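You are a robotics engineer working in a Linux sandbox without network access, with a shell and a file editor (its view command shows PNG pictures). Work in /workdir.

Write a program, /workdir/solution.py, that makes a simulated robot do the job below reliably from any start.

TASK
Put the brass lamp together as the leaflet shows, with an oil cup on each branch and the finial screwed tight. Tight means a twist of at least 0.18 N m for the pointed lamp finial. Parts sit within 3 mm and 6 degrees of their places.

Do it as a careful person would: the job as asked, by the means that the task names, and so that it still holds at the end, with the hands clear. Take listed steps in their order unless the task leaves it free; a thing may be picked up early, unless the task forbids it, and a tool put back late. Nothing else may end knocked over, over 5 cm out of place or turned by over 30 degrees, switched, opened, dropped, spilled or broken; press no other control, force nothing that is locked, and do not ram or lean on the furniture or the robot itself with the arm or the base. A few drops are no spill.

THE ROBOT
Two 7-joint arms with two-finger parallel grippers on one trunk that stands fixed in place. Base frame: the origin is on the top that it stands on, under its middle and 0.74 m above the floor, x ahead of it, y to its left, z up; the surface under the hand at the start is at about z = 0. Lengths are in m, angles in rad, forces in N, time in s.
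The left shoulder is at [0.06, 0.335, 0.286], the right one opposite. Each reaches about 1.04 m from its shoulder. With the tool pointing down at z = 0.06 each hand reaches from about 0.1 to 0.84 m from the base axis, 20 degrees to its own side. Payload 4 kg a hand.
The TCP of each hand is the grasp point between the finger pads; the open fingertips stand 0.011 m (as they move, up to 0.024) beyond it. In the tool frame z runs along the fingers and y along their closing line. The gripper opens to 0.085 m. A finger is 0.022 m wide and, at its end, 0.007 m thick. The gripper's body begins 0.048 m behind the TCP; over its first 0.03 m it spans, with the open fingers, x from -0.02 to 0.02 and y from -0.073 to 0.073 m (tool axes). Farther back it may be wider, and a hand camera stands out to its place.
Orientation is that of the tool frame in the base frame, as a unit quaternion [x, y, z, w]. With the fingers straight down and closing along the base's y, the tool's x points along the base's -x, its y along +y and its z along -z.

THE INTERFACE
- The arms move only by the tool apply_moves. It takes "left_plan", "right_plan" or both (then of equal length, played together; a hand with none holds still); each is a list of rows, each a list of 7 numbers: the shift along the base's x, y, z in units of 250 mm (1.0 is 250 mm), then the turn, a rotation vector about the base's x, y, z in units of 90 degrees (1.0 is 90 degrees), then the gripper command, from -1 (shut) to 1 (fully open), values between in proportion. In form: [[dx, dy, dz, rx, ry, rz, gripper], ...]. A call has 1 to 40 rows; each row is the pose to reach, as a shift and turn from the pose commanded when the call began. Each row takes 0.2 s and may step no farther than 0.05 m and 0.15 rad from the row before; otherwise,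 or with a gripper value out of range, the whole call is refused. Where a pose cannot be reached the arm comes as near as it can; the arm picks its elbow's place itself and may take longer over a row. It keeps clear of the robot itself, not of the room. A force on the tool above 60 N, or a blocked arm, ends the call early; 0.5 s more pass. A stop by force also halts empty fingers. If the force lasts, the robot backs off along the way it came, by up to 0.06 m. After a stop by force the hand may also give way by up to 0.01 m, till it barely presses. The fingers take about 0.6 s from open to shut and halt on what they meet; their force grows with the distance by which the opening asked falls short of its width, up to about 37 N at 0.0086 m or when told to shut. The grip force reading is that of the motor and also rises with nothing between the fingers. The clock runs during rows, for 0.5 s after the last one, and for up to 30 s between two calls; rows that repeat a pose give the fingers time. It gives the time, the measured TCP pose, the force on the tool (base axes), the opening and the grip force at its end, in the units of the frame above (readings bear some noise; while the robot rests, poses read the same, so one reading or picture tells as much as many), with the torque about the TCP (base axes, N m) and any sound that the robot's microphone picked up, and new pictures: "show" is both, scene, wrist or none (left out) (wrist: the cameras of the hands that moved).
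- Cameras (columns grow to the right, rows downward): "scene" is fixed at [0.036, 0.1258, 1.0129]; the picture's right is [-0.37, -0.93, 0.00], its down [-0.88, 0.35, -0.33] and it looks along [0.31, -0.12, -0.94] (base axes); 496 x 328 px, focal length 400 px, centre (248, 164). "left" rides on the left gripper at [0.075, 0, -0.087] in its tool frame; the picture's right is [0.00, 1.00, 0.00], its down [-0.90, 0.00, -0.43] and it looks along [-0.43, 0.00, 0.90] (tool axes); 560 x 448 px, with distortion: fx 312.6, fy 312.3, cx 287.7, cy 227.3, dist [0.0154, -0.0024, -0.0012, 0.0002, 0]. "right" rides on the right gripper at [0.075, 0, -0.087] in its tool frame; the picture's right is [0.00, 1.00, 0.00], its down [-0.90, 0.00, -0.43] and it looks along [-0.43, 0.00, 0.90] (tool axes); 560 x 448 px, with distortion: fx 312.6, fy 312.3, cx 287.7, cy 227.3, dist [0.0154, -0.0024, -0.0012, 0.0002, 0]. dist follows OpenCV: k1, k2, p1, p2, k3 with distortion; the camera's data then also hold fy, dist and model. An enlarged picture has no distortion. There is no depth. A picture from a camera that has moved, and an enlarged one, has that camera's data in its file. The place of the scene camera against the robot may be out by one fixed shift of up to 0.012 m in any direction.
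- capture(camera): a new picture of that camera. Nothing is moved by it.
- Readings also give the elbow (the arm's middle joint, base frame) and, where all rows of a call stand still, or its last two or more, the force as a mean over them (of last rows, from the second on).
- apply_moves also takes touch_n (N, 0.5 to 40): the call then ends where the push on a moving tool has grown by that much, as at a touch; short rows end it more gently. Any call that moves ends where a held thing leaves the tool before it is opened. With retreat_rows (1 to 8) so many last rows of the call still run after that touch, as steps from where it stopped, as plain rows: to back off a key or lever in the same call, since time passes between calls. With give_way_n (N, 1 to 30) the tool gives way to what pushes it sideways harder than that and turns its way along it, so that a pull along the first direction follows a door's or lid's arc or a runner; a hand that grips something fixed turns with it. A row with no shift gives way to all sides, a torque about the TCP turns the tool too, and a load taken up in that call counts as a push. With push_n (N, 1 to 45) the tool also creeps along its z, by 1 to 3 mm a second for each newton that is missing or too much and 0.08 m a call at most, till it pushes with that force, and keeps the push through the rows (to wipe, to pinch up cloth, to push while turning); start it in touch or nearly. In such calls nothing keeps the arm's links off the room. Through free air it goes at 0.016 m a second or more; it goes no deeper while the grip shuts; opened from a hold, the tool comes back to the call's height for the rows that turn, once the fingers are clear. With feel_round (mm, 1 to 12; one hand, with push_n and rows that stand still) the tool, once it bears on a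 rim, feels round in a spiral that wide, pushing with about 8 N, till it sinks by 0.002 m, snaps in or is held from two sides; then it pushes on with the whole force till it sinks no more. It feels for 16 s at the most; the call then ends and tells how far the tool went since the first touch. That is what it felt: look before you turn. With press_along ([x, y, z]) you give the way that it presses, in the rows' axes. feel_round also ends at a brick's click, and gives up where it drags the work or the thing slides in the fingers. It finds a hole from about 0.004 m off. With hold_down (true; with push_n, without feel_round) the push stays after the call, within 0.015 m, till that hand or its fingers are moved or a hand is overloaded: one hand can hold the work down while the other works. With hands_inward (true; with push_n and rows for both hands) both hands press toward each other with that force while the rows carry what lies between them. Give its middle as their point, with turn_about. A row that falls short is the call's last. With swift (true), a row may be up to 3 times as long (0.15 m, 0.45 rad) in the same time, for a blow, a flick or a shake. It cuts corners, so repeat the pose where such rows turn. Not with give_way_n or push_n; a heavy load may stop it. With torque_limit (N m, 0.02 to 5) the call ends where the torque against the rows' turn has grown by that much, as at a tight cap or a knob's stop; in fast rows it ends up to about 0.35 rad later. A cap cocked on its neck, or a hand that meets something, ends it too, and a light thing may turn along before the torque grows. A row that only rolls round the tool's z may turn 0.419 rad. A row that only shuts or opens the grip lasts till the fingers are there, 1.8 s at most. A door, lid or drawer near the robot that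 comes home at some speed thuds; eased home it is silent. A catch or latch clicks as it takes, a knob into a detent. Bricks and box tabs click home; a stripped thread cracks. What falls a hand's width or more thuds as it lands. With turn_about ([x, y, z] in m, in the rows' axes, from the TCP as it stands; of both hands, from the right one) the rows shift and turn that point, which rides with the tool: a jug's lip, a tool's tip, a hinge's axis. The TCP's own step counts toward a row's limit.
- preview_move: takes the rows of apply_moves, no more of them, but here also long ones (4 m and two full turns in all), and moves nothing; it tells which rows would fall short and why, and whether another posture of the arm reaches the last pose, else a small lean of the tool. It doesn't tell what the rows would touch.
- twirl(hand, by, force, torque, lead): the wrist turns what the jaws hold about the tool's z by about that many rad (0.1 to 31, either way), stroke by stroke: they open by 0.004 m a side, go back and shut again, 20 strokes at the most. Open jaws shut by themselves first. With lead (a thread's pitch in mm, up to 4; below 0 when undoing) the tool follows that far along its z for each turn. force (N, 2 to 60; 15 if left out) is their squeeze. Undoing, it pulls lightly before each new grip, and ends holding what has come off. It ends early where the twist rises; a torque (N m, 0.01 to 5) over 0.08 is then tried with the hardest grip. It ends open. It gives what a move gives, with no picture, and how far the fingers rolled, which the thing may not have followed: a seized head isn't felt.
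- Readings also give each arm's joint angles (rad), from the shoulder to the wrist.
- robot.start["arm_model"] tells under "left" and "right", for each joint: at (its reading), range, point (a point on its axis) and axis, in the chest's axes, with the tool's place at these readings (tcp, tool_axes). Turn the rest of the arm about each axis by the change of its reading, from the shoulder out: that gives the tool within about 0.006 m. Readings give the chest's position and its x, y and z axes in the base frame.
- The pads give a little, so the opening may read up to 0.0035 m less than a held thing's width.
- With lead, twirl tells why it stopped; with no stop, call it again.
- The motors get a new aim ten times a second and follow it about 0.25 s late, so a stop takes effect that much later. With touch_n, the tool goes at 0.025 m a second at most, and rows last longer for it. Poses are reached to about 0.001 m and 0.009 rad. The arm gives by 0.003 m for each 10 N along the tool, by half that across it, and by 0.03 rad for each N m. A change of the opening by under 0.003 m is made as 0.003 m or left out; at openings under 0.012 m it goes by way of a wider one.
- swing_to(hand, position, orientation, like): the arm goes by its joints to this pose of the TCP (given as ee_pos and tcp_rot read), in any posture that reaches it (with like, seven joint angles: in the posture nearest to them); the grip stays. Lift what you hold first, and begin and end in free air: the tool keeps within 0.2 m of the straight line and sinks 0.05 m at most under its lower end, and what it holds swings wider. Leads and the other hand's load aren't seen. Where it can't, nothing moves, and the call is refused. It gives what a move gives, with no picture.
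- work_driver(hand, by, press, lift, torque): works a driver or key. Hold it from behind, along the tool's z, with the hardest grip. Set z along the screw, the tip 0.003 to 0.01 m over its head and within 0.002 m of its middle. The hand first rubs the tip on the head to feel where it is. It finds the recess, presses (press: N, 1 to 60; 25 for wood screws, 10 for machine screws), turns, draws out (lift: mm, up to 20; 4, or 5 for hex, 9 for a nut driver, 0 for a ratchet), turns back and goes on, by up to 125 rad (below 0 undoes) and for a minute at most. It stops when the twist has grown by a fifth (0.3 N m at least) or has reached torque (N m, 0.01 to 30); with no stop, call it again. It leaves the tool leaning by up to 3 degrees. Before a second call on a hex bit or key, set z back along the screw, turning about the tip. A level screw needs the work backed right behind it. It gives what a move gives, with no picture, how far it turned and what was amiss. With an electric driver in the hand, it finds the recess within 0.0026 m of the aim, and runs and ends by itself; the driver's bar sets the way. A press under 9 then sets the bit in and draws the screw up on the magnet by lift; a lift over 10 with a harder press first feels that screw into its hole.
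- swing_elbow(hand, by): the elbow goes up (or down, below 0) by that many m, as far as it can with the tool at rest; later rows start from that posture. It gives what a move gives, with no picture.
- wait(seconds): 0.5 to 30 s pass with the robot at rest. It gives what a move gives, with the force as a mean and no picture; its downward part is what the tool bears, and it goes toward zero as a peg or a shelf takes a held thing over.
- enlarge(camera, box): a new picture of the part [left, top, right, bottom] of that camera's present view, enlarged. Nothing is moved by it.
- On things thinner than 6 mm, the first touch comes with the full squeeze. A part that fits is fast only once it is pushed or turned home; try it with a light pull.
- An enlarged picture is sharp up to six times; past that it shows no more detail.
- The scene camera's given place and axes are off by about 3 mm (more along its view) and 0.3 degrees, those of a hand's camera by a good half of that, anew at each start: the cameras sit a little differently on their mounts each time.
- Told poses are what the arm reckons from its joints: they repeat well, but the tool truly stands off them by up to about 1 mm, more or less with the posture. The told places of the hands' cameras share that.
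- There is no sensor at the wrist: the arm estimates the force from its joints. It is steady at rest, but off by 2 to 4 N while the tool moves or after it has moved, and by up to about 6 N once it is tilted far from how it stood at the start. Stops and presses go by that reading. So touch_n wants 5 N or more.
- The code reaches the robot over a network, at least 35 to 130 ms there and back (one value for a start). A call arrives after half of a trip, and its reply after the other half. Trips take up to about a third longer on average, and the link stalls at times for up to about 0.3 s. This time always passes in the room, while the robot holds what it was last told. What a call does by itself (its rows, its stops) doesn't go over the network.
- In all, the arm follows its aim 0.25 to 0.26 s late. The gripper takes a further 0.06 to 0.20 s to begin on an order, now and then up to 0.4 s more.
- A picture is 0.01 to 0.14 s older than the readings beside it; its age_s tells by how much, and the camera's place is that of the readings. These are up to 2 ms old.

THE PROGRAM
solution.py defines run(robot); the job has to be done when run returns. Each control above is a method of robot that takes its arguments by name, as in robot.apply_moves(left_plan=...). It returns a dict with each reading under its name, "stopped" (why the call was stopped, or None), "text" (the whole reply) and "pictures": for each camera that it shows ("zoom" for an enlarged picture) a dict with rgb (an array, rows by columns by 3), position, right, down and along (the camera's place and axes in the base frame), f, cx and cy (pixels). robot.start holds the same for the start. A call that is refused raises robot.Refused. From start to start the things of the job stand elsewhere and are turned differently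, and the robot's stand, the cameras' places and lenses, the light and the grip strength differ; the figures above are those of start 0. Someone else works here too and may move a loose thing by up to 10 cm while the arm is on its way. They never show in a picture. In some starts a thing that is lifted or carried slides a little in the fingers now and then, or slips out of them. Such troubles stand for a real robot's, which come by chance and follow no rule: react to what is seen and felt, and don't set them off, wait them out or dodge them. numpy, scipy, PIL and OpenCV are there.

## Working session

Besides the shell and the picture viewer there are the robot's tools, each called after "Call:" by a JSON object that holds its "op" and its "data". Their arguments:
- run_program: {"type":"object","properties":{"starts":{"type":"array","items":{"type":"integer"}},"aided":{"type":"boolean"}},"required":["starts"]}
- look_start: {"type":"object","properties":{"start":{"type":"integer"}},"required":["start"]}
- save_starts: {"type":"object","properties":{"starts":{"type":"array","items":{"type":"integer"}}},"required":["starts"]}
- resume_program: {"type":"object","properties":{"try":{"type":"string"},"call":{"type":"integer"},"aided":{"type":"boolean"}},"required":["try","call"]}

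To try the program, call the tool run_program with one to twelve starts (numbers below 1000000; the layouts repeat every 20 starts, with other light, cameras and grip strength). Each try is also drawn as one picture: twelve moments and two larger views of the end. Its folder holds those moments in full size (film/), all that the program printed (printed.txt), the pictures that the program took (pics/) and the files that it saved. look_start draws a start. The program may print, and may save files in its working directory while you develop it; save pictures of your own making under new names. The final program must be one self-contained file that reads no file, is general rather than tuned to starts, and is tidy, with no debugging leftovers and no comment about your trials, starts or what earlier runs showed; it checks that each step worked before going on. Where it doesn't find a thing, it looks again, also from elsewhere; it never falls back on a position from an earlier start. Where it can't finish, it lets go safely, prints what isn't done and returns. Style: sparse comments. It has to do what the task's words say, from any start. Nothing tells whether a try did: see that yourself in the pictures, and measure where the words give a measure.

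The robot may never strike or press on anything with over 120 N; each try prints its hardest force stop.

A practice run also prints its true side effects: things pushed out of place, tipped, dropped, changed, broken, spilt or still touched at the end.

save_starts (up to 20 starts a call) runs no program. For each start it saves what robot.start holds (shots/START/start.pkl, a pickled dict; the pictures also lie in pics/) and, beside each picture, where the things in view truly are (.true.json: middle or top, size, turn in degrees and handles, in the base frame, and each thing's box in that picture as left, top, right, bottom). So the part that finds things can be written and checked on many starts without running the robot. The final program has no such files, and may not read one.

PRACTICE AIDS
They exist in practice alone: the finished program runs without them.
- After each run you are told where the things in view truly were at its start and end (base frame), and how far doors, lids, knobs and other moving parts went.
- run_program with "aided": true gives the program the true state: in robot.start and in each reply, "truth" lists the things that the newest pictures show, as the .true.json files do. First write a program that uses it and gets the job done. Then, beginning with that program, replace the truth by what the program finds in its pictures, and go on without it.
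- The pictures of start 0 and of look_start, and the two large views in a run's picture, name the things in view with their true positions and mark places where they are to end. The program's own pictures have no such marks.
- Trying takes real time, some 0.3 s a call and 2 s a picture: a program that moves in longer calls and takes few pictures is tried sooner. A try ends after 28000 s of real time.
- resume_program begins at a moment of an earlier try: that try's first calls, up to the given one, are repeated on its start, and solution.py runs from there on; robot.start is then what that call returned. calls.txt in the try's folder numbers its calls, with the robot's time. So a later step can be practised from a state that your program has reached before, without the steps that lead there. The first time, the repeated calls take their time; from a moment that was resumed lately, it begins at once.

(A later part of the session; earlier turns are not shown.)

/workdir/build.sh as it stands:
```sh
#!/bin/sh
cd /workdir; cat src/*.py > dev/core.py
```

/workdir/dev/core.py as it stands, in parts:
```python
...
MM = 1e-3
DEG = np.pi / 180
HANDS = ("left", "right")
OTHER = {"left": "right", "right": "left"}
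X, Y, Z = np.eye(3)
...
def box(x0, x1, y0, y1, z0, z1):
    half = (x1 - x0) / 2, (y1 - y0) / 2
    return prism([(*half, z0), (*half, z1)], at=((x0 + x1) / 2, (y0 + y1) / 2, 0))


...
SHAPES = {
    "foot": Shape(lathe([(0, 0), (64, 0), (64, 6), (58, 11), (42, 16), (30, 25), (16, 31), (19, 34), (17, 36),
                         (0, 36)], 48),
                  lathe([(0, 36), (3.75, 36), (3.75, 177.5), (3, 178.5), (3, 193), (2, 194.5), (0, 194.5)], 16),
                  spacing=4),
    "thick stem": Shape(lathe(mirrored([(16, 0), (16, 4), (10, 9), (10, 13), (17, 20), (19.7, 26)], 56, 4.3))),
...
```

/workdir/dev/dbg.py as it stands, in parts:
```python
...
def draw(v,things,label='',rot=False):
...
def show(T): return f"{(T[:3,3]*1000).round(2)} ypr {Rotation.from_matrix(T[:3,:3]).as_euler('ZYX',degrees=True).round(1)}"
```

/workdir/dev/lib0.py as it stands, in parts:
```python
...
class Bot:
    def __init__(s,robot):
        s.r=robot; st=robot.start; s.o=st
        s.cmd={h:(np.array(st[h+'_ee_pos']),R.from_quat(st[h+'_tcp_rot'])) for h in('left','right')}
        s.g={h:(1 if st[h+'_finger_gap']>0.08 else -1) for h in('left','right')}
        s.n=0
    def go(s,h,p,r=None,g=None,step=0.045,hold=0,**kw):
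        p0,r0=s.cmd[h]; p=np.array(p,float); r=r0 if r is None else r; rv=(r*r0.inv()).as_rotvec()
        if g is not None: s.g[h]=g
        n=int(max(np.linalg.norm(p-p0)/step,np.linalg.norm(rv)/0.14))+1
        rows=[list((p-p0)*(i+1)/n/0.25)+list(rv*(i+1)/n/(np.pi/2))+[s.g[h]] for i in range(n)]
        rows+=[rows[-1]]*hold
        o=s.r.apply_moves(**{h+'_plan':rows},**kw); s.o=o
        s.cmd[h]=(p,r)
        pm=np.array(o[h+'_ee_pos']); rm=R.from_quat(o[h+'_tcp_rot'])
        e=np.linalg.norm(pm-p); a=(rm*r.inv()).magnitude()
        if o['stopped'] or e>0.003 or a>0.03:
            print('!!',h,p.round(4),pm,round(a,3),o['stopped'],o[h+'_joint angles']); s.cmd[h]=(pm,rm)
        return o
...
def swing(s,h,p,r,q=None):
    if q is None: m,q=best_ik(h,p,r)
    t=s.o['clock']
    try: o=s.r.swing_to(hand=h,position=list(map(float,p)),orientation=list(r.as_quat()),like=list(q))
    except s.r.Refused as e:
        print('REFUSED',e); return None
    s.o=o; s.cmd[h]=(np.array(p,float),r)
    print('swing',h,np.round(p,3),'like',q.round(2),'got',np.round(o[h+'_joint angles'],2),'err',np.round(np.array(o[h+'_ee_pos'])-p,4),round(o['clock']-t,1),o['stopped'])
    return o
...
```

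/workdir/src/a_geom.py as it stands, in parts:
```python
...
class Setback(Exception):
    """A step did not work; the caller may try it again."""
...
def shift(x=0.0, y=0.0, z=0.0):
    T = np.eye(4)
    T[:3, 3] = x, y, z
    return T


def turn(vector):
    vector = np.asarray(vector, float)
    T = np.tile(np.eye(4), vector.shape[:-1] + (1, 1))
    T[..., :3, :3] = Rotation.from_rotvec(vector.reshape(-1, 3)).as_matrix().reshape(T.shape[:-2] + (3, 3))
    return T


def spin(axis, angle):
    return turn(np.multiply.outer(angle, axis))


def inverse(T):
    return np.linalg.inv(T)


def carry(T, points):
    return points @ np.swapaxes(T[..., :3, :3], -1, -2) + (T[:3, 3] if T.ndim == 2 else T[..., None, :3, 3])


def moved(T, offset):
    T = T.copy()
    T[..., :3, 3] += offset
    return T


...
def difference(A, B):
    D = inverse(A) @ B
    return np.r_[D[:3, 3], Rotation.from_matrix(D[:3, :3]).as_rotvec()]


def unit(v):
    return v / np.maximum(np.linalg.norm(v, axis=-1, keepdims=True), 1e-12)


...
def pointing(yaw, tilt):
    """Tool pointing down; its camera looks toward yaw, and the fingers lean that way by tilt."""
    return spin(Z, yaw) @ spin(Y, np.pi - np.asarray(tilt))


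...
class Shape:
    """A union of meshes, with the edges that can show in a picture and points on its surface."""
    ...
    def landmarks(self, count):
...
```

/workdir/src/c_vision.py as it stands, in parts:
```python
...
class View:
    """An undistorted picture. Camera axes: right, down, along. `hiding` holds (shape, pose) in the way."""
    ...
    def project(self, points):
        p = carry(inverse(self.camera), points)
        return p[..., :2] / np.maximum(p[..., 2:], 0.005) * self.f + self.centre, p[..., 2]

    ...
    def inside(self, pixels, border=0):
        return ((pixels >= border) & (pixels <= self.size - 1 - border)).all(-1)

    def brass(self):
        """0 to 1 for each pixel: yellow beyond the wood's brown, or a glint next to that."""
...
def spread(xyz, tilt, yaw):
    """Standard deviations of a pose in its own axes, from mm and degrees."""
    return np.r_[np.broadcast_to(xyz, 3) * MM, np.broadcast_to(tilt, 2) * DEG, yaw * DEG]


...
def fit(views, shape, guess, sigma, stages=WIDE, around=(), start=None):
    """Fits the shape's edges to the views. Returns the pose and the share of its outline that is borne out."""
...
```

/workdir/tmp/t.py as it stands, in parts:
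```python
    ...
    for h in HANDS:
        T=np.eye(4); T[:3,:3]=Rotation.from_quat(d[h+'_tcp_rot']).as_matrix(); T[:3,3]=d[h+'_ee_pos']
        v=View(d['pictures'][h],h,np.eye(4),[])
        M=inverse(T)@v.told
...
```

View /workdir/tmp/a.png

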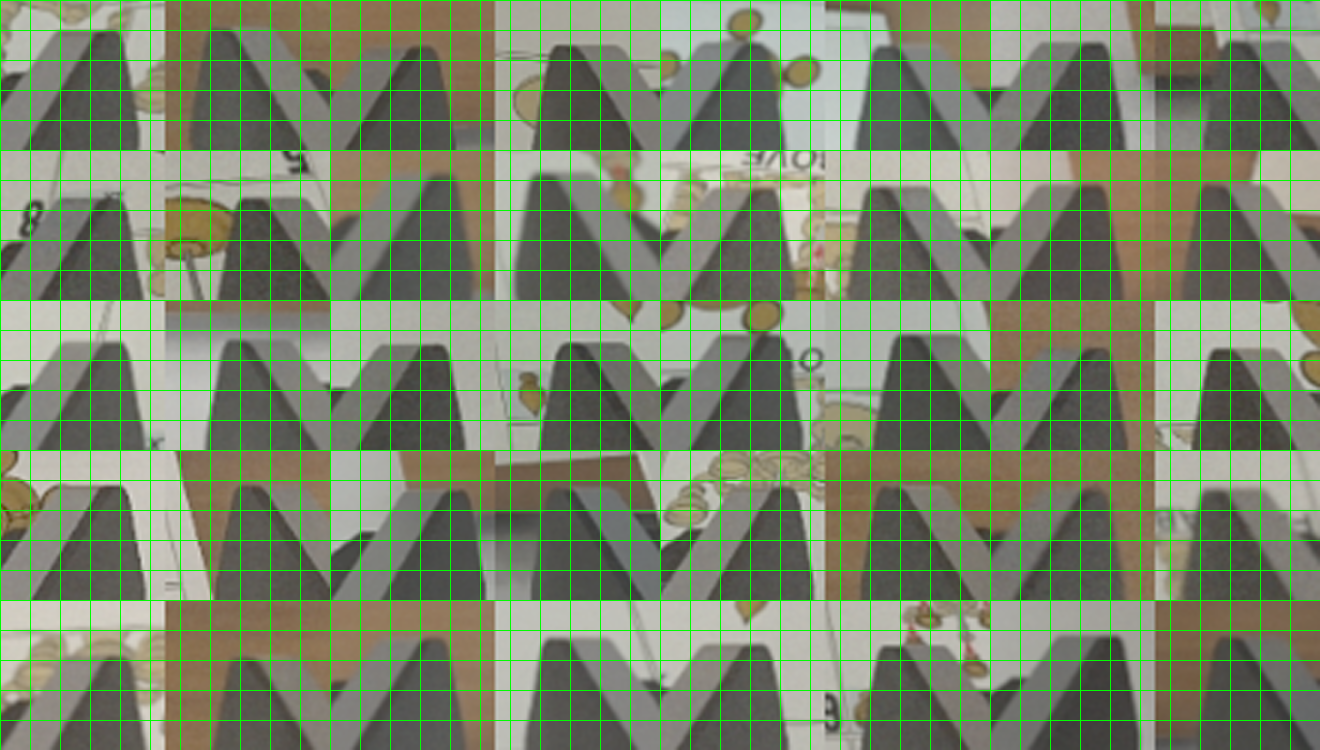

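```bash
cd /workdir; cat > src/d_arm.py <<'E'
# ---------------------------------------------------------------- the arms

SHOULDER = {"left": np.array([0.06, 0.335, 0.286]), "right": np.array([0.06, -0.335, 0.286])}
SENSE = {"left": np.array([-1, 1, 1, 1, 1, 1, 1]), "right": np.array([1, 1, -1, 1, -1, 1, -1])}
UPPER, FORE, WRIST = 0.4208, 0.3143, 0.3095
LIMIT = np.array([3.054, 2.199, 3.054, 2.531, 3.054, 2.042, 3.054])
SWIVELS = np.linspace(-1.0, 1.0, 11)
LENS = shift(0.075, 0, -0.0875) @ spin(Y, -25.5 * DEG) @ spin(Z, np.pi / 2)
WIDEST = 0.085


def zyz(M):
    return np.stack([np.arctan2(M[..., 1, 2], M[..., 0, 2]), np.arccos(np.clip(M[..., 2, 2], -1, 1)),
                     np.arctan2(M[..., 2, 1], -M[..., 2, 0])], -1)


def wrap(angle):
    return (angle + np.pi) % (2 * np.pi) - np.pi


def postures(hand, tools):
    """Joint angles [..., posture, joint] for each swivel of the elbow and both bends of the wrist."""
    axes = tools[..., None, :3, :3]
    reach = tools[..., None, :3, 3] - WRIST * axes[..., 2] - SHOULDER[hand]
    far = np.linalg.norm(reach, axis=-1, keepdims=True)
    u = reach / far
    up = unit(Z - u * u[..., 2:])
    out = up * np.cos(SWIVELS)[:, None] + np.cross(u, up) * np.sin(SWIVELS)[:, None]
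    rise = np.arccos(np.clip((far ** 2 + UPPER ** 2 - FORE ** 2) / (2 * far * UPPER), -1, 1))
    bend = np.arccos(np.clip((far ** 2 - UPPER ** 2 - FORE ** 2) / (2 * UPPER * FORE), -1, 1))
    z, y = u * np.cos(rise) + out * np.sin(rise), np.cross(out, u)
    upper = np.stack([np.cross(y, z), y, z], -1)
    wrist = zyz(np.swapaxes(upper @ spin(Y, bend[..., 0])[..., :3, :3], -1, -2) @ (axes * [-1, -1, 1]))
    q = np.concatenate([zyz(upper), np.broadcast_to(bend, wrist.shape[:-1] + (1,)), wrist], -1)
    flipped = wrap(q * [1, 1, 1, 1, 1, -1, 1] + [0, 0, 0, 0, np.pi, 0, np.pi])
    return np.concatenate([q, flipped], -2) * SENSE[hand]


def skeleton(hand, q):
    """Elbow, wrist and tool pose at these joint angles."""
    t = q * SENSE[hand]
    elbow = shift(*SHOULDER[hand]) @ spin(Z, t[..., 0]) @ spin(Y, t[..., 1]) @ spin(Z, t[..., 2]) @ shift(z=UPPER)
    wrist = elbow @ spin(Y, t[..., 3]) @ shift(z=FORE)
    tool = wrist @ spin(Z, t[..., 4]) @ spin(Y, t[..., 5]) @ spin(Z, t[..., 6] + np.pi) @ shift(z=WRIST)
    return elbow[..., :3, 3], wrist[..., :3, 3], tool


def strain(q):
    """Cost of a posture: it grows near joint limits and singular bends, and is infinite beyond."""
    room = np.concatenate([LIMIT - np.abs(q), q[..., 3:4] - 0.35, np.abs(q[..., 5:6]) - 0.12], -1)
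    cost = (np.maximum(1 - room / 0.4, 0) ** 2).sum(-1) + 0.3 * np.maximum(q[..., 1] - 1.2, 0)
    return np.where(room.min(-1) > 0.06, cost, np.inf)


def path_postures(hand, paths):
    """For tool paths [..., step, 4, 4]: joint angles [..., step, posture, joint] and cost [..., posture]."""
    q = postures(hand, paths)
    cost = strain(q).max(-2) + 0.25 * np.tile(np.abs(SWIVELS), 2)
    jump = np.abs(np.diff(q, axis=-3)).max((-1, -3), initial=0)
    return q, np.where(jump < 1.5, cost, np.inf)


def arm_balls(hand, q):
    """Centres of balls of about 5 cm radius that fill the arm, from the shoulder to the gripper."""
    elbow, wrist, tool = skeleton(hand, q)
    joints = [np.broadcast_to(SHOULDER[hand], elbow.shape), elbow, wrist, carry(tool, -0.17 * Z[None])[..., 0, :]]
    return np.stack([a + (b - a) * s for a, b, n in zip(joints, joints[1:], (9, 7, 4))
                     for s in np.arange(1, n + 1) / n], -2)


def fingertip(gap):
    """How far the fingertips stand beyond the TCP."""
    return np.sqrt(0.05715 ** 2 - (gap / 2 - 0.0053) ** 2) - 0.0327


def gripper_boxes(gap):
    """Boxes (x0, x1, y0, y1, z0, z1) in the tool frame; the first four are the fingers."""
    g, tip = gap / 2 / MM, fingertip(gap) / MM
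    sided = [(11, g, g + 6.5, tip - 38, tip), (8.5, g + 6, g + 12.5, tip - 45, tip - 6.5),
             (15, g, g + 32, tip - 56, tip - 39), (20, 0.4 * g, 50 + 0.6 * g, -50, tip - 56)]
    boxes = [(-x, x, *sorted((s * y0, s * y1)), z0, z1) for x, y0, y1, z0, z1 in sided for s in (1, -1)]
    return MM * np.array(boxes + [(-20, 20, -63 - g / 4, 63 + g / 4, -97, -48), (-38, 38, -38, 38, -150, -96),
                                  (-56, -30, -17, 17, -120, -80), (36, 101, -17, 17, -126, -82),
                                  (-45, 82, -50, 50, -180, -142)])


def gripper_shape(gap):
    return Shape(*(box(*b) for b in gripper_boxes(gap)[:9] / MM), spacing=50)


def gripper_cloud(gap, spacing=0.006):
    clouds = []
    for b in gripper_boxes(gap):
        ticks = [np.linspace(a, c, int((c - a) / spacing) + 2) for a, c in b.reshape(3, 2)]
        grid = np.stack(np.meshgrid(*ticks), -1).reshape(-1, 3)
        clouds.append(grid[((grid == b[::2]) | (grid == b[1::2])).any(1)])
    return np.vstack(clouds)


def gripper_room(tools, gap, cloud, boxes=slice(None), ground=True):
    """The gripper's least distance from the cloud and the table, up to 3 cm, for each tool pose."""
    flat, solid = tools.reshape(-1, 4, 4), gripper_boxes(gap)[boxes]
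    middle, half = (solid[:, ::2] + solid[:, 1::2]) / 2, (solid[:, 1::2] - solid[:, ::2]) / 2
    room = np.full(len(flat), 0.03)
    if ground:
        room = np.minimum(room, (carry(flat, middle)[..., 2] - np.abs(flat[:, 2, :3]) @ half.T).min(1))
    if len(cloud):
        low, high = (middle - half).min(0) - 0.03, (middle + half).max(0) + 0.03
        for i, back in enumerate(inverse(flat)):
            local = carry(back, cloud)
            local = local[((local > low) & (local < high)).all(1)]
            if len(local):
                out = np.abs(local[:, None] - middle) - half
                room[i] = min(room[i], (np.linalg.norm(np.maximum(out, 0), axis=2) + np.minimum(out.max(2), 0)).min())
    return room.reshape(tools.shape[:-2])


def between(A, B, share):
    """Poses on the straight way from A to B."""
    step = np.multiply.outer(share, difference(A, B))
    T = A @ turn(step[..., 3:])
    return moved(T, step[..., :3] @ A[:3, :3].T)


class Robot:
    """The robot's controls in terms of tool poses."""

    def __init__(self, link):
        self.link, self.reading = link, link.start
        self.opening = {h: self.gap(h) for h in HANDS}
        self.correction = {h: np.eye(4) for h in HANDS}

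    def tool(self, hand):
        T = shift(*self.reading[hand + "_ee_pos"])
        T[:3, :3] = Rotation.from_quat(self.reading[hand + "_tcp_rot"]).as_matrix()
        return T

    def joints(self, hand):
        return np.array(self.reading[hand + "_joint angles"])

    def gap(self, hand):
        return self.reading[hand + "_finger_gap"]

    def force(self, hand):
        return np.array(self.reading[hand + "_ft_force"])

    def call(self, control, **arguments):
        try:
            self.reading = getattr(self.link, control)(**arguments)
        except self.link.Refused as refusal:
            raise Setback(f"{control} was refused: {refusal}") from None
        return self.reading["stopped"]

    def move(self, hand, *goals, opening=None, stride=0.04, rest=0, **options):
        """Goes straight through the goals. Returns why the call was stopped, or None."""
        if opening is not None:
            self.opening[hand] = min(opening, WIDEST)
        start = last = self.tool(hand)
        poses = []
        for goal in goals or [start]:
            step = difference(last, goal)
            count = int(max(np.linalg.norm(step[:3]) / stride, np.linalg.norm(step[3:]) / 0.13)) + 1
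            poses += list(between(last, goal, np.arange(1, count + 1) / count))
            last = goal
        poses += [last] * rest
        while poses:
            rows = [[*((T[:3, 3] - start[:3, 3]) / 0.25),
                     *(Rotation.from_matrix(T[:3, :3] @ start[:3, :3].T).as_rotvec() / (np.pi / 2)),
                     2 * self.opening[hand] / WIDEST - 1] for T in poses[:20]]
            stopped = self.call("apply_moves", **{hand + "_plan": np.array(rows).tolist()}, **options)
            if stopped:
                return stopped
            start, poses = poses[:20][-1], poses[20:]
        return None

    def go(self, hand, *goals, **options):
        stopped = self.move(hand, *goals, **options)
        miss = difference(self.tool(hand), goals[-1])
        if stopped or np.linalg.norm(miss[:3]) > 0.004 or np.linalg.norm(miss[3:]) > 0.04:
            raise Setback(f"the {hand} hand fell short of its goal ({stopped})")

    def grip(self, hand, opening):
        self.move(hand, opening=opening, rest=2)
        return self.gap(hand)

    def swing(self, hand, goal, q):
        stopped = self.call("swing_to", hand=hand, position=goal[:3, 3].tolist(), like=q.tolist(),
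                            orientation=Rotation.from_matrix(goal[:3, :3]).as_quat().tolist())
        if stopped:
            raise Setback(f"the {hand} arm was stopped on its way ({stopped})")

    def enlarge(self, hand, frame):
        picture = self.link.enlarge(camera=hand, box=[int(v) for v in frame])["pictures"]["zoom"]
        return View(picture, hand, self.correction[hand], [(gripper_shape(self.gap(hand)), self.tool(hand))])

    def look(self, hand, points, margin=0.008):
        """An enlarged picture of the points, or None when they are out of sight."""
        p = carry(inverse(self.tool(hand) @ LENS), points)
        lens = self.link.start["pictures"][hand]
        size = np.array(lens["rgb"].shape[1::-1])
        pixels = p[:, :2] / np.maximum(p[:, 2:], 0.01) * lens["f"] + [lens["cx"], lens["cy"]]
        pad = margin * lens["f"] / max(p[:, 2].mean(), 0.05)
        low, high = np.clip([pixels.min(0) - pad, pixels.max(0) + pad], 0, size)
        if (high - low).min() < 8:
            return None
        half = size / 2 * np.clip(((high - low) / size).max(), 1 / 6, 1)
        centre = np.clip((low + high) / 2, half, size - half)
        return self.enlarge(hand, [*(centre - half), *(centre + half)])


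def viewpoint(target, yaw, tilt, distance, aside=12 * DEG):
    """Tool pose whose camera sees the target at that distance, `aside` from the tool's z toward the fingers."""
    T = pointing(yaw, tilt)
    sight = np.array([-np.sin(aside), 0, np.cos(aside)]) * distance + LENS[:3, 3]
    return moved(T, target - T[..., :3, :3] @ sight)


E
./build.sh
cat > solution.py <<'E'
import sys,time; sys.path.insert(0,'/workdir/dev')
from dbg import *
def swivel(r,h):
    T=r.tool(h); w=T[:3,3]-WRIST*T[:3,2]-SHOULDER[h]; u=unit(w); up=unit(Z-u*u[2]); e=np.array(r.reading[h+'_elbow'])-SHOULDER[h]
    return np.arctan2(e@np.cross(u,up),e@up)
def run(link):
    r=Robot(link); truth={}
    for t in link.start['truth']: truth.setdefault(t['name'],[]).append(t)
    data=[]
    def goto(h,T):
        q,c=path_postures(h,T[None]); c=c+0.1*np.abs(q[0]-r.joints(h)).max(-1); k=c.argmin()
        if not np.isfinite(c[k]): return False
        t=r.reading['clock']; q0=r.joints(h)
        try:
            up=moved(r.tool(h),[0,0,max(0,0.32-r.tool(h)[2,3])]); r.go(h,up)
            T2=moved(T,[0,0,max(0,0.32-T[2,3])]); q2=postures(h,T2)[k]; q0=r.joints(h); t=r.reading['clock']; w=time.time()
            r.swing(h,T2,q2); s0=swivel(r,h); dt=r.reading['clock']-t; w=time.time()-w; dq=np.abs(r.joints(h)-q0).max()
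            r.go(h,T,rest=2)
        except Setback as e:
            print(e); return False
        print(h,'psi want %.2f got %.2f after rows %.2f'%(SWIVELS[k%11],s0,swivel(r,h)),'dq %.2f dt %.1f real %.1f'%(dq,dt,w),'miss',(difference(r.tool(h),T)*1000).round(1),end=' ')
        return True
    def shot(h,name,pts,margin=0.012):
        v=r.look(h,pts,margin); v.tool=r.tool(h); v.q=r.joints(h); v.gap=r.gap(h); data.append((name,v)); return v
    def park(h):
        s=1 if h=='left' else -1
        goto(h,moved(pointing(s*0.6,0),[0.3,s*0.62,0.36])); print()
    foot=np.array(truth['lamp foot'][0]['centre'])*[1,1,0]
    for h in HANDS:
        park(OTHER[h])
        for yaw,tilt,d in [(0,20,0.33),(-90,15,0.33),(90,15,0.33),(180,5,0.36),(0,-15,0.45),(-45,35,0.3),(45,35,0.3)]:
            T=viewpoint(foot+[0,0,0.06],yaw*DEG,tilt*DEG,d)
            if goto(h,T):
                v=shot(h,('foot',0),carry(shift(*foot),SHAPES['foot'].points[:400]),0.006); print((inverse(v.tool)@v.told)[:3,3]*1000)
                shot(h,('foot',0),foot+np.array([[0,0,0.17],[0,0,0.195]]))
        names={'left':[('lamp branch',i) for i in range(5)],'right':[(n,0) for n in ('thick lamp stem','five-slot lamp hub','slim lamp stem','wide oil bowl','small oil cup','pointed lamp finial')]}[h]
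        for n,i in names:
            c=np.array(truth[n][i]['centre']); s=max(truth[n][i]['size'])/2
            base=np.arctan2(*(SHOULDER[h]-c)[1::-1])
            for yaw,tilt in [(base,38),(base+1.2,20),(base-1.2,20),(base,-5)]:
                T=viewpoint(c,yaw,tilt*DEG,0.21)
                if T[0,3]-WRIST*T[0,2]>0.52 and abs(T[1,3]-0.04)<0.4: continue
                if goto(h,T):
                    v=shot(h,(n,i),c+s*0.85*np.r_[np.eye(3),-np.eye(3)],0.008); print((inverse(v.tool)@v.told)[:3,3]*1000)
    for n,v in data: v.hiding=[]
    pickle.dump((truth,data),open('data.pkl','wb'))
E
```

```text
(no output)
```

Call:
{"op": "run_program", "data": {"starts": [0], "aided": true}}

```text
start 0: the program ran to its end; ended at 5 s after 47 calls; force stops 0; side effects: none; picture: runs/006_start0/film.png
truly, at the start (base frame, m): lamp foot middle [0.292, 0.084, 0.097], turned 23.0 degrees; thick lamp stem middle [0.234, -0.11, 0.032], turned 169.0 degrees; five-slot lamp hub middle [0.146, -0.201, 0.01], turned 13.0 degrees; slim lamp stem middle [0.346, -0.261, 0.029], turned 150.0 degrees; wide oil bowl middle [0.248, -0.312, 0.014], turned -90.0 degrees; lamp branch middle [0.258, 0.422, 0.021], turned 177.0 degrees; small oil cup middle [0.354, -0.179, 0.018], turned 85.0 degrees; lamp branch middle [0.404, 0.369, 0.026], turned 6.0 degrees; small oil cup middle [0.283, -0.196, 0.018], turned 101.0 degrees; lamp branch middle [0.293, 0.329, 0.013], turned 76.0 degrees; small oil cup middle [0.333, -0.332, 0.018], turned -90.0 degrees; lamp branch middle [0.208, 0.293, 0.019], turned 8.0 degrees; small oil cup middle [0.391, -0.059, 0.014], turned 98.0 degrees; lamp branch middle [0.409, 0.269, 0.014], turned 143.0 degrees; small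 oil cup middle [0.418, -0.302, 0.018], turned -90.0 degrees; pointed lamp finial middle [0.441, -0.215, 0.019], turned -106.0 degrees
truly, at the end (base frame, m): lamp foot middle [0.292, 0.084, 0.097], turned 23.0 degrees; thick lamp stem middle [0.234, -0.11, 0.032], turned 169.0 degrees; five-slot lamp hub middle [0.146, -0.201, 0.01], turned 13.0 degrees; slim lamp stem middle [0.346, -0.261, 0.029], turned 150.0 degrees; wide oil bowl middle [0.248, -0.312, 0.014], turned -90.0 degrees; lamp branch middle [0.258, 0.422, 0.021], turned 177.0 degrees; small oil cup middle [0.354, -0.179, 0.018], turned 85.0 degrees; lamp branch middle [0.404, 0.369, 0.026], turned 6.0 degrees; small oil cup middle [0.283, -0.196, 0.018], turned 101.0 degrees; lamp branch middle [0.293, 0.329, 0.013], turned 76.0 degrees; small oil cup middle [0.333, -0.332, 0.018], turned -90.0 degrees; lamp branch middle [0.208, 0.293, 0.019], turned 8.0 degrees; small oil cup middle [0.391, -0.059, 0.014], turned 98.0 degrees; lamp branch middle [0.409, 0.269, 0.014], turned 143.0 degrees; small oil cup middle [0.418, -0.302, 0.018], turned -90.0 degrees; pointed lamp finial middle [0.441, -0.215, 0.019], turned -106.0 degrees
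ber from -1 to 1
apply_moves was refused: 1.0023529411764702 is not a number from -1 to 1
apply_moves was refused: 1.0023529411764702 is not a number from -1 to 1
apply_moves was refused: 1.0023529411764702 is not a number from -1 to 1
apply_moves was refused: 1.0023529411764702 is not a number from -1 to 1
apply_moves was refused: 1.0023529411764702 is not a number from -1 to 1
apply_moves was refused: 1.0023529411764702 is not a number from -1 to 1
apply_moves was refused: 1.0023529411764702 is not a number from -1 to 1
apply_moves was refused: 1.0023529411764702 is not a number from -1 to 1
apply_moves was refused: 1.0023529411764702 is not a number from -1 to 1

apply_moves was refused: 1.0023529411764702 is not a number from -1 to 1
apply_moves was refused: 1.0023529411764702 is not a number from -1 to 1
apply_moves was refused: 1.0023529411764702 is not a number from -1 to 1
apply_moves was refused: 1.0023529411764702 is not a number from -1 to 1
apply_moves was refused: 1.0023529411764702 is not a number from -1 to 1
apply_moves was refused: 1.0023529411764702 is not a number from -1 to 1
apply_moves was refused: 1.0023529411764702 is not a number from -1 to 1
apply_moves was refused: 1.0023529411764702 is not a number from -1 to 1
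apply_moves was refused: 1.0023529411764702 is not a number from -1 to 1
apply_moves was refused: 1.0023529411764702 is not a number from -1 to 1
apply_moves was refused: 1.0023529411764702 is not a number from -1 to 1
apply_moves was refused: 1.0023529411764702 is not a number from -1 to 1
apply_moves was refused: 1.0023529411764702 is not a number from -1 to 1
apply_moves was refused: 1.0023529411764702 is not a number from -1 to 1
apply_moves was refused: 1.0023529411764702 is not a number from -1 to 1
apply_moves was refused: 1.0023529411764702 is not a number from -1 to 1
apply_moves was refused: 1.0023529411764702 is not a number from -1 to 1
apply_moves was refused: 1.0023529411764702 is not a number from -1 to 1
apply_moves was refused: 1.0023529411764702 is not a number from -1 to 1
apply_moves was refused: 1.0023529411764702 is not a number from -1 to 1
apply_moves was refused: 1.0023529411764702 is not a number from -1 to 1
apply_moves was refused: 1.0023529411764702 is not a number from -1 to 1
apply_moves was refused: 1.0023529411764702 is not a number from -1 to 1
apply_moves was refused: 1.0023529411764702 is not a number from -1 to 1
apply_moves was refused: 1.0023529411764702 is not a number from -1 to 1
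```

```bash
cd /workdir; sed -i 's/self.opening = {h: self.gap(h) for h in HANDS}/self.opening = {h: min(self.gap(h), WIDEST) for h in HANDS}/' src/d_arm.py; ./build.sh; sed -i "s/^def run(link):/def run(link):\n    sys.stdout=open('log.txt','w',buffering=1)/" solution.py
```

```text
(no output)
```

Call:
{"op": "run_program", "data": {"starts": [0], "aided": true}}

```text
start 0: the program ran to its end; ended at 441 s after 189 calls; force stops 0; side effects: none; picture: runs/007_start0/film.png
truly, at the start (base frame, m): lamp foot middle [0.292, 0.084, 0.097], turned 23.0 degrees; thick lamp stem middle [0.234, -0.11, 0.032], turned 169.0 degrees; five-slot lamp hub middle [0.146, -0.201, 0.01], turned 13.0 degrees; slim lamp stem middle [0.346, -0.261, 0.029], turned 150.0 degrees; wide oil bowl middle [0.248, -0.312, 0.014], turned -90.0 degrees; lamp branch middle [0.258, 0.422, 0.021], turned 177.0 degrees; small oil cup middle [0.354, -0.179, 0.018], turned 85.0 degrees; lamp branch middle [0.404, 0.369, 0.026], turned 6.0 degrees; small oil cup middle [0.283, -0.196, 0.018], turned 101.0 degrees; lamp branch middle [0.293, 0.329, 0.013], turned 76.0 degrees; small oil cup middle [0.333, -0.332, 0.018], turned -90.0 degrees; lamp branch middle [0.208, 0.293, 0.019], turned 8.0 degrees; small oil cup middle [0.391, -0.059, 0.014], turned 98.0 degrees; lamp branch middle [0.409, 0.269, 0.014], turned 143.0 degrees; small oil cup middle [0.418, -0.302, 0.018], turned -90.0 degrees; pointed lamp finial middle [0.441, -0.215, 0.019], turned -106.0 degrees
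truly, at the end (base frame, m): lamp foot middle [0.292, 0.084, 0.097], turned 23.0 degrees; thick lamp stem middle [0.234, -0.11, 0.032], turned 169.0 degrees; five-slot lamp hub middle [0.146, -0.201, 0.01], turned 13.0 degrees; slim lamp stem middle [0.346, -0.261, 0.029], turned 150.0 degrees; wide oil bowl middle [0.248, -0.312, 0.014], turned -90.0 degrees; lamp branch middle [0.258, 0.422, 0.021], turned 177.0 degrees; small oil cup middle [0.354, -0.179, 0.018], turned 85.0 degrees; lamp branch middle [0.404, 0.369, 0.026], turned 6.0 degrees; small oil cup middle [0.283, -0.196, 0.018], turned 101.0 degrees; lamp branch middle [0.293, 0.329, 0.013], turned 76.0 degrees; small oil cup middle [0.333, -0.332, 0.018], turned -90.0 degrees; lamp branch middle [0.208, 0.293, 0.019], turned 8.0 degrees; small oil cup middle [0.391, -0.059, 0.014], turned 98.0 degrees; lamp branch middle [0.409, 0.269, 0.014], turned 143.0 degrees; small oil cup middle [0.418, -0.302, 0.018], turned -90.0 degrees; pointed lamp finial middle [0.441, -0.215, 0.019], turned -106.0 degrees
```

```bash
cd /workdir; cut -c1-170 runs/007_start0/log.txt | head -42
```

```text
right psi want 1.00 got 1.01 after rows 1.01 dq 1.47 dt 4.5 real 1.3 miss [ 0.3  0.2  0.   0.  -0.   1.4] 
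left psi want -0.20 got -0.18 after rows -0.09 dq 1.67 dt 5.1 real 1.4 miss [ 0.5 -0.4 -0.4 -0.7  4.9 -3.9] [ 75.202   0.942 -87.598]
left psi want -0.20 got -0.16 after rows -0.09 dq 3.60 dt 11.1 real 3.0 miss [-0.1 -0.4  0.3 -7.   3.4  0.9] [ 75.896   0.354 -87.972]
left psi want 0.00 got -0.03 after rows -0.03 dq 2.62 dt 8.3 real 2.6 miss [-0.2 -0.6 -0.2  0.  -0.8  0. ] [ 73.793   0.    -87.608]
left psi want 0.00 got -0.00 after rows -0.00 dq 1.22 dt 4.3 real 1.2 miss [-0.2 -0.  -0.1  6.3  2.8  5.7] [ 75.038  -1.222 -87.611]
left psi want 0.00 got -0.04 after rows -0.03 dq 3.23 dt 10.1 real 2.6 miss [-0.2  0.1  0.2 -3.7 -3.  -2.5] [ 75.078   0.887 -87.711]
left psi want 0.00 got -0.04 after rows -0.03 dq 1.75 dt 5.8 real 1.6 miss [ 0.1 -0.4 -0.3  6.1 -1.6  2.9] [ 74.388   1.031 -87.142]
left psi want 0.00 got -0.01 after rows -0.00 dq 1.89 dt 5.6 real 1.5 miss [ 0.   0.4  0.4 -0.3 -1.5  3.7] [ 75.059  -1.162 -87.736]
swing_to was refused: it found no way there; nothing moved
left psi want 0.00 got 0.11 after rows -0.16 dq 3.12 dt 8.9 real 2.3 miss [-0.3 -0.2 -0.5  0.4  3.2  0.4] [ 74.521  -0.775 -87.271]
left psi want 0.00 got -0.00 after rows -0.00 dq 2.69 dt 7.6 real 2.0 miss [-0.2  0.5 -0.2  6.5  1.5  0.3] [ 76.005  -0.232 -87.744]
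left psi want 0.00 got -0.02 after rows -0.01 dq 1.74 dt 5.8 real 1.5 miss [ 0.3 -0.2 -0.3 -3.1 -0.5 -0.7] [ 73.95   -0.659 -87.197]
swing_to was refused: it found no way there; nothing moved
left psi want 0.00 got 0.09 after rows -0.16 dq 2.76 dt 8.2 real 2.1 miss [ 0.4  0.1 -0.3 -0.7  0.4  0.7] [ 75.859  -0.181 -87.99 ]
left psi want 0.20 got 0.27 after rows -0.45 dq 1.72 dt 5.8 real 1.4 miss [-0.3 -0.   0.6  2.9 -5.1 -3.7] [ 74.041  -0.302 -87.283]
left psi want 0.00 got -0.01 after rows -0.01 dq 1.95 dt 5.7 real 1.5 miss [-0.2 -0.1 -0.3  0.7  1.5  2.4] [ 74.55   -1.128 -87.262]
left psi want 0.00 got 0.19 after rows -0.07 dq 2.94 dt 8.2 real 2.0 miss [ 0.1  0.2 -0.3 -2.7  8.7  1.6] [ 75.662  -0.483 -87.86 ]
swing_to was refused: it found no way there; nothing moved
left psi want 0.00 got -0.00 after rows -0.01 dq 2.68 dt 7.6 real 2.0 miss [ 0.4 -0.3  0.1  0.3  2.7  0.5] [ 75.831  -0.751 -87.807]
left psi want 0.00 got -0.02 after rows -0.02 dq 1.77 dt 5.9 real 1.5 miss [-0.6  0.2 -1.1  0.1 -0.9  4.4] [ 74.205  -0.265 -87.461]
left psi want 0.00 got -0.01 after rows 0.02 dq 0.87 dt 3.3 real 0.9 miss [ 0.2 -0.2 -0.4 -2.7 -4.9  2.4] [ 74.947  -1.048 -87.471]
left psi want 0.20 got 0.19 after rows 0.19 dq 2.71 dt 8.6 real 2.2 miss [-0.  -0.1 -0.2  0.  -0.   1.1] 
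right psi want 0.00 got 0.03 after rows 0.04 dq 3.21 dt 8.9 real 2.4 miss [ 0.  -0.3  0.8  3.6 -3.3 -2.7] [ 74.858  -0.184 -87.552]
right psi want 0.00 got 0.04 after rows 0.04 dq 1.16 dt 4.2 real 1.1 miss [-0.  -0.2 -0.2 -6.2 -3.8 -3.5] [ 74.733   0.101 -87.569]
right psi want 0.00 got 0.00 after rows -0.00 dq 2.79 dt 8.8 real 2.2 miss [-0.5  0.6  0.1  5.6  2.  -0.7] [ 75.352   0.033 -87.268]
right psi want 0.00 got 0.04 after rows 0.04 dq 1.39 dt 4.8 real 1.2 miss [ 0.  -0.3 -0.1  3.9 -1.2 -2.2] [ 75.044   0.08  -87.673]
swing_to was refused: it found no way there; nothing moved
right psi want 0.20 got 0.18 after rows -0.04 dq 2.34 dt 8.1 real 2.1 miss [ 0.2  0.   0.2 -5.6 -1.  -4.7] [ 74.797  -0.349 -87.396]
right psi want 0.00 got 0.04 after rows 0.03 dq 2.78 dt 9.6 real 2.7 miss [ 0.3 -0.8  0.1  1.9  1.2 -3.9] [ 74.539   0.013 -87.466]
right psi want 0.00 got 0.02 after rows 0.02 dq 0.84 dt 3.2 real 0.9 miss [-0.3 -0.  -0.1  2.8 -0.1 -3.2] [ 74.881  -0.355 -87.369]
right psi want 0.00 got -0.00 after rows 0.02 dq 1.63 dt 5.5 real 1.4 miss [ 0.6 -0.2 -0.2  5.4 -2.6 -0.7] [ 75.207   0.445 -87.433]
right psi want 0.00 got -0.01 after rows -0.11 dq 2.88 dt 8.1 real 2.2 miss [-0.1 -0.1 -0.9 -2.6  1.4  3.9] [ 74.7     0.277 -87.616]
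right psi want 0.00 got 0.03 after rows 0.03 dq 2.70 dt 7.6 real 2.2 miss [-0.2  1.1  0.1 -0.8  0.4 -0.7] [ 74.588   0.646 -87.514]
right psi want 0.00 got -0.02 after rows -0.17 dq 2.88 dt 8.1 real 2.3 miss [ 0.1  0.3 -0.1 -1.2 -1.3 -0.2] [ 74.601  -0.008 -87.25 ]
right psi want 0.20 got 0.17 after rows -0.26 dq 1.42 dt 4.8 real 1.4 miss [ 0.6 -0.2 -0.5  0.7  0.3  0.3] [ 75.301   0.397 -87.675]
right psi want 0.00 got 0.02 after rows 0.01 dq 2.27 dt 6.6 real 1.8 miss [-0.1  0.1  0.2  2.5  5.6  0.7] [ 74.598   0.2   -87.339]
right psi want 0.00 got -0.01 after rows 0.01 dq 1.66 dt 5.6 real 1.5 miss [ 0.  -0.2  0.6  2.4 -0.1 -0.9] [ 75.219   0.017 -87.598]
right psi want 0.00 got -0.02 after rows -0.14 dq 2.90 dt 8.1 real 2.1 miss [-0.1  0.1 -0.1  1.3 -1.3 -2.2] [ 75.009   0.135 -87.305]
right psi want 0.00 got 0.01 after rows 0.02 dq 2.64 dt 7.5 real 2.0 miss [-0.  -0.5  0.6  1.7  4.5 -1.6] [ 75.087   0.28  -87.608]
right psi want 0.00 got -0.04 after rows -0.20 dq 2.84 dt 8.2 real 2.2 miss [ 1.   0.1 -0.3  4.9 -4.5  2.2] [ 74.922   0.327 -87.342]
right psi want 0.20 got 0.13 after rows -0.42 dq 1.55 dt 5.3 real 1.4 miss [ 0.  -0.2  0.4 -1.9  0.6 -2.2] [ 75.     -0.116 -87.49 ]
right psi want 0.00 got 0.02 after rows 0.00 dq 3.04 dt 8.6 real 2.5 miss [ 0.3  0.5  0.4 -2.  -0.5 -0.4] [ 74.773   0.294 -87.397]
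```

```bash
cd /workdir; cat >> src/c_vision.py <<'E'
def sample(image, pixels):
    grid = pixels.reshape(-1, pixels.shape[-2], 2).astype(np.float32)
    values = cv2.remap(image, grid, None, cv2.INTER_LINEAR, borderMode=cv2.BORDER_REPLICATE)
    return values.reshape(pixels.shape[:-1] + image.shape[2:])


def search(views, shape, turns, centre, count):
    """The poses, of those turns, that bring the shape best inside the brass near centre."""
    marks = shape.landmarks(50)
    arms = carry(turns, marks - marks.mean(0))
    centres, fields = np.tile(centre, (len(turns), 1)), []
    for view in views:
        far = ndimage.distance_transform_edt(view.brass() < 0.5).astype(np.float32)
        far = cv2.GaussianBlur(far, (0, 0), 2)
        fields.append(np.dstack([far, *np.gradient(far)[::-1]]))
    for damping in (12, 6, 3, 2, 2, 2):
        normal, push, cost = damping * np.eye(3), 0, 0
        for view, field in zip(views, fields):
            pixels, depth = view.project(arms + centres[:, None])
            values = sample(field, pixels) * view.inside(pixels)[..., None]
            far = values[..., 0] * depth / view.f
            slope = values[..., 1:] @ view.camera[:3, :2].T
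            normal = normal + np.swapaxes(slope, 1, 2) @ slope
            push = push + (slope * far[..., None]).sum(1)
            cost = cost + np.minimum(far, 0.006).mean(1)
        centres = centres - np.linalg.solve(normal, push[..., None])[..., 0]
    poses = moved(turns @ shift(*-marks.mean(0)), centres)
    chosen = []
    for i in np.argsort(cost)[:200]:
        if len(chosen) < count and all(np.linalg.norm(difference(p, poses[i])[3:]) > 0.45 for p in chosen):
            chosen.append(poses[i])
    return chosen


def likeness(views, shape, pose):
    """How well the shape's silhouette matches the brass: 1 when it is full of it and none lies around."""
    total = []
    for view in views:
        cover, free = view.cover([(shape, pose)]), ~view.cover(view.hiding)
        width = 0.004 * view.f / view.project(pose[None, :3, 3])[1][0]
        ring = ~cover & (cv2.distanceTransform((~cover).astype(np.uint8), cv2.DIST_L2, 3) < width)
        if (cover & free).sum() > 50 and (ring & free).any():
            total.append(view.brass()[cover & free].mean() - view.brass()[ring & free].mean())
    return np.mean(total) if total else 0.0


E
cat >> src/b_parts.py <<'E'
def turns(yaws, pitches, rolls):
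    angles = np.array(list(itertools.product(yaws, pitches, rolls))) * DEG
    return spin(Z, angles[:, 0]) @ spin(Y, angles[:, 1]) @ spin(X, angles[:, 2])


BRANCH_TURNS = turns(range(0, 360, 12), range(-30, 31, 15), range(-180, 180, 20))
LYING_TURNS = turns(range(0, 360, 10), (82, 98), [0])


E
./build.sh; cat > tmp/t.py <<'E'
import sys,time; sys.path.insert(0,'dev')
from dbg import *
truth,data=pickle.load(open('runs/007_start0/data.pkl','rb'))
NM={'foot':'foot','lamp branch':'branch','thick lamp stem':'thick stem','five-slot lamp hub':'hub','slim lamp stem':'slim stem','wide oil bowl':'bowl','small oil cup':'cup','pointed lamp finial':'finial'}
truth['foot']=truth['lamp foot']
G={}
for n,v in data: G.setdefault(n,[]).append(v)
ims=[];out=[]
for (n,i),vs in G.items():
    sh=SHAPES[NM[n]]; c=np.array(truth[n][i]['centre']); t=time.time()
    if NM[n]=='branch': gs=search(vs,sh,BRANCH_TURNS,c+0.003,4); sg=spread(6,15,15)
    elif NM[n]=='finial': gs=search(vs,sh,LYING_TURNS,c+0.003,2); sg=spread(6,15,.01)
    elif NM[n]=='hub': gs=[shift(*(c-sh.middle))@spin(Z,a*DEG) for a in range(0,72,12)]; sg=spread(4,.01,10)
    else: gs=[shift(*(c-sh.middle))]; sg=spread(4,.01,.01)
    t1=time.time()-t
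    res=[fit(vs,sh,g,sg) for g in gs]; T,s=max(res,key=lambda r:r[1])
    print(n,len(vs),show(T),[round(float(r[1]),2) for r in res],round(likeness(vs,sh,T),2),'%.1f %.1f'%(t1,time.time()-t),(carry(T,sh.middle)-c)*1000)
    out.append((NM[n],T,vs))
    ims+=[draw(vs[0],[(sh,T)]),(vs[0].brass()*255).astype('u1')]
pickle.dump(out,open('tmp/d7.pkl','wb'))
grid(ims,6,sc=0.5)
E
python3 tmp/t.py
```

```text
foot 22 [291.78  86.01  -1.64] ypr [-0. -0.  0.] [0.16] 0.45 0.0 1.3 [-0.226  2.007 -1.394]
lamp branch 2 [293.34 423.47  23.78] ypr [176.1   5.7  -0.2] [0.37, 0.37, 0.15, 0.34] 0.65 0.3 0.6 [-1.     3.936  0.151]
lamp branch 2 [369.13 367.57  24.24] ypr [ 4.9 -2.1 -0.3] [0.41, 0.41, 0.31, 0.08] 0.7 0.3 0.5 [1.437 1.677 0.611]
lamp branch 2 [287.29 295.98   9.29] ypr [ 74.8  -5.4 -91.1] [0.29, 0.3, 0.16, 0.21] 0.6 0.3 0.6 [ 2.876  2.305 -0.3  ]
lamp branch 2 [171.52 291.49  20.47] ypr [7.9 1.2 1.2] [0.35, 0.08, 0.35, 0.12] 0.66 0.3 0.6 [-0.312  3.472  1.724]
lamp branch 3 [438.68 249.67  15.59] ypr [143.5   3.2 -68. ] [0.34, 0.26, 0.34, 0.14] 0.73 0.4 0.8 [-0.205  1.594 -0.068]
thick lamp stem 4 [ 233.5  -110.37    4.26] ypr [ 0. -0.  0.] [0.48] 0.85 0.0 0.2 [-0.496 -0.367  0.256]
five-slot lamp hub 3 [ 145.35 -201.57    0.18] ypr [-5.6  0.   0. ] [0.4, 0.4, 0.33, 0.32, 0.4, 0.4] 0.83 0.0 0.5 [-0.654 -0.572  0.203]
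slim lamp stem 3 [ 345.92 -261.02    3.96] ypr [-0.  0.  0.] [0.39] 0.63 0.0 0.2 [-0.077 -0.024 -0.04 ]
wide oil bowl 3 [ 247.81 -311.38    4.83] ypr [-0. -0. -0.] [0.31] 0.88 0.0 0.2 [-0.19   0.618  0.832]
small oil cup 3 [ 353.49 -178.85    4.94] ypr [-0. -0. -0.] [0.44] 0.9 0.0 0.2 [-0.506  0.152  0.94 ]
pointed lamp finial 3 [ 433.72 -241.38   14.29] ypr [70.7 79.5 -3.8] [0.4, 0.14] 0.85 0.1 0.2 [-0.204 -0.79   0.191]
```

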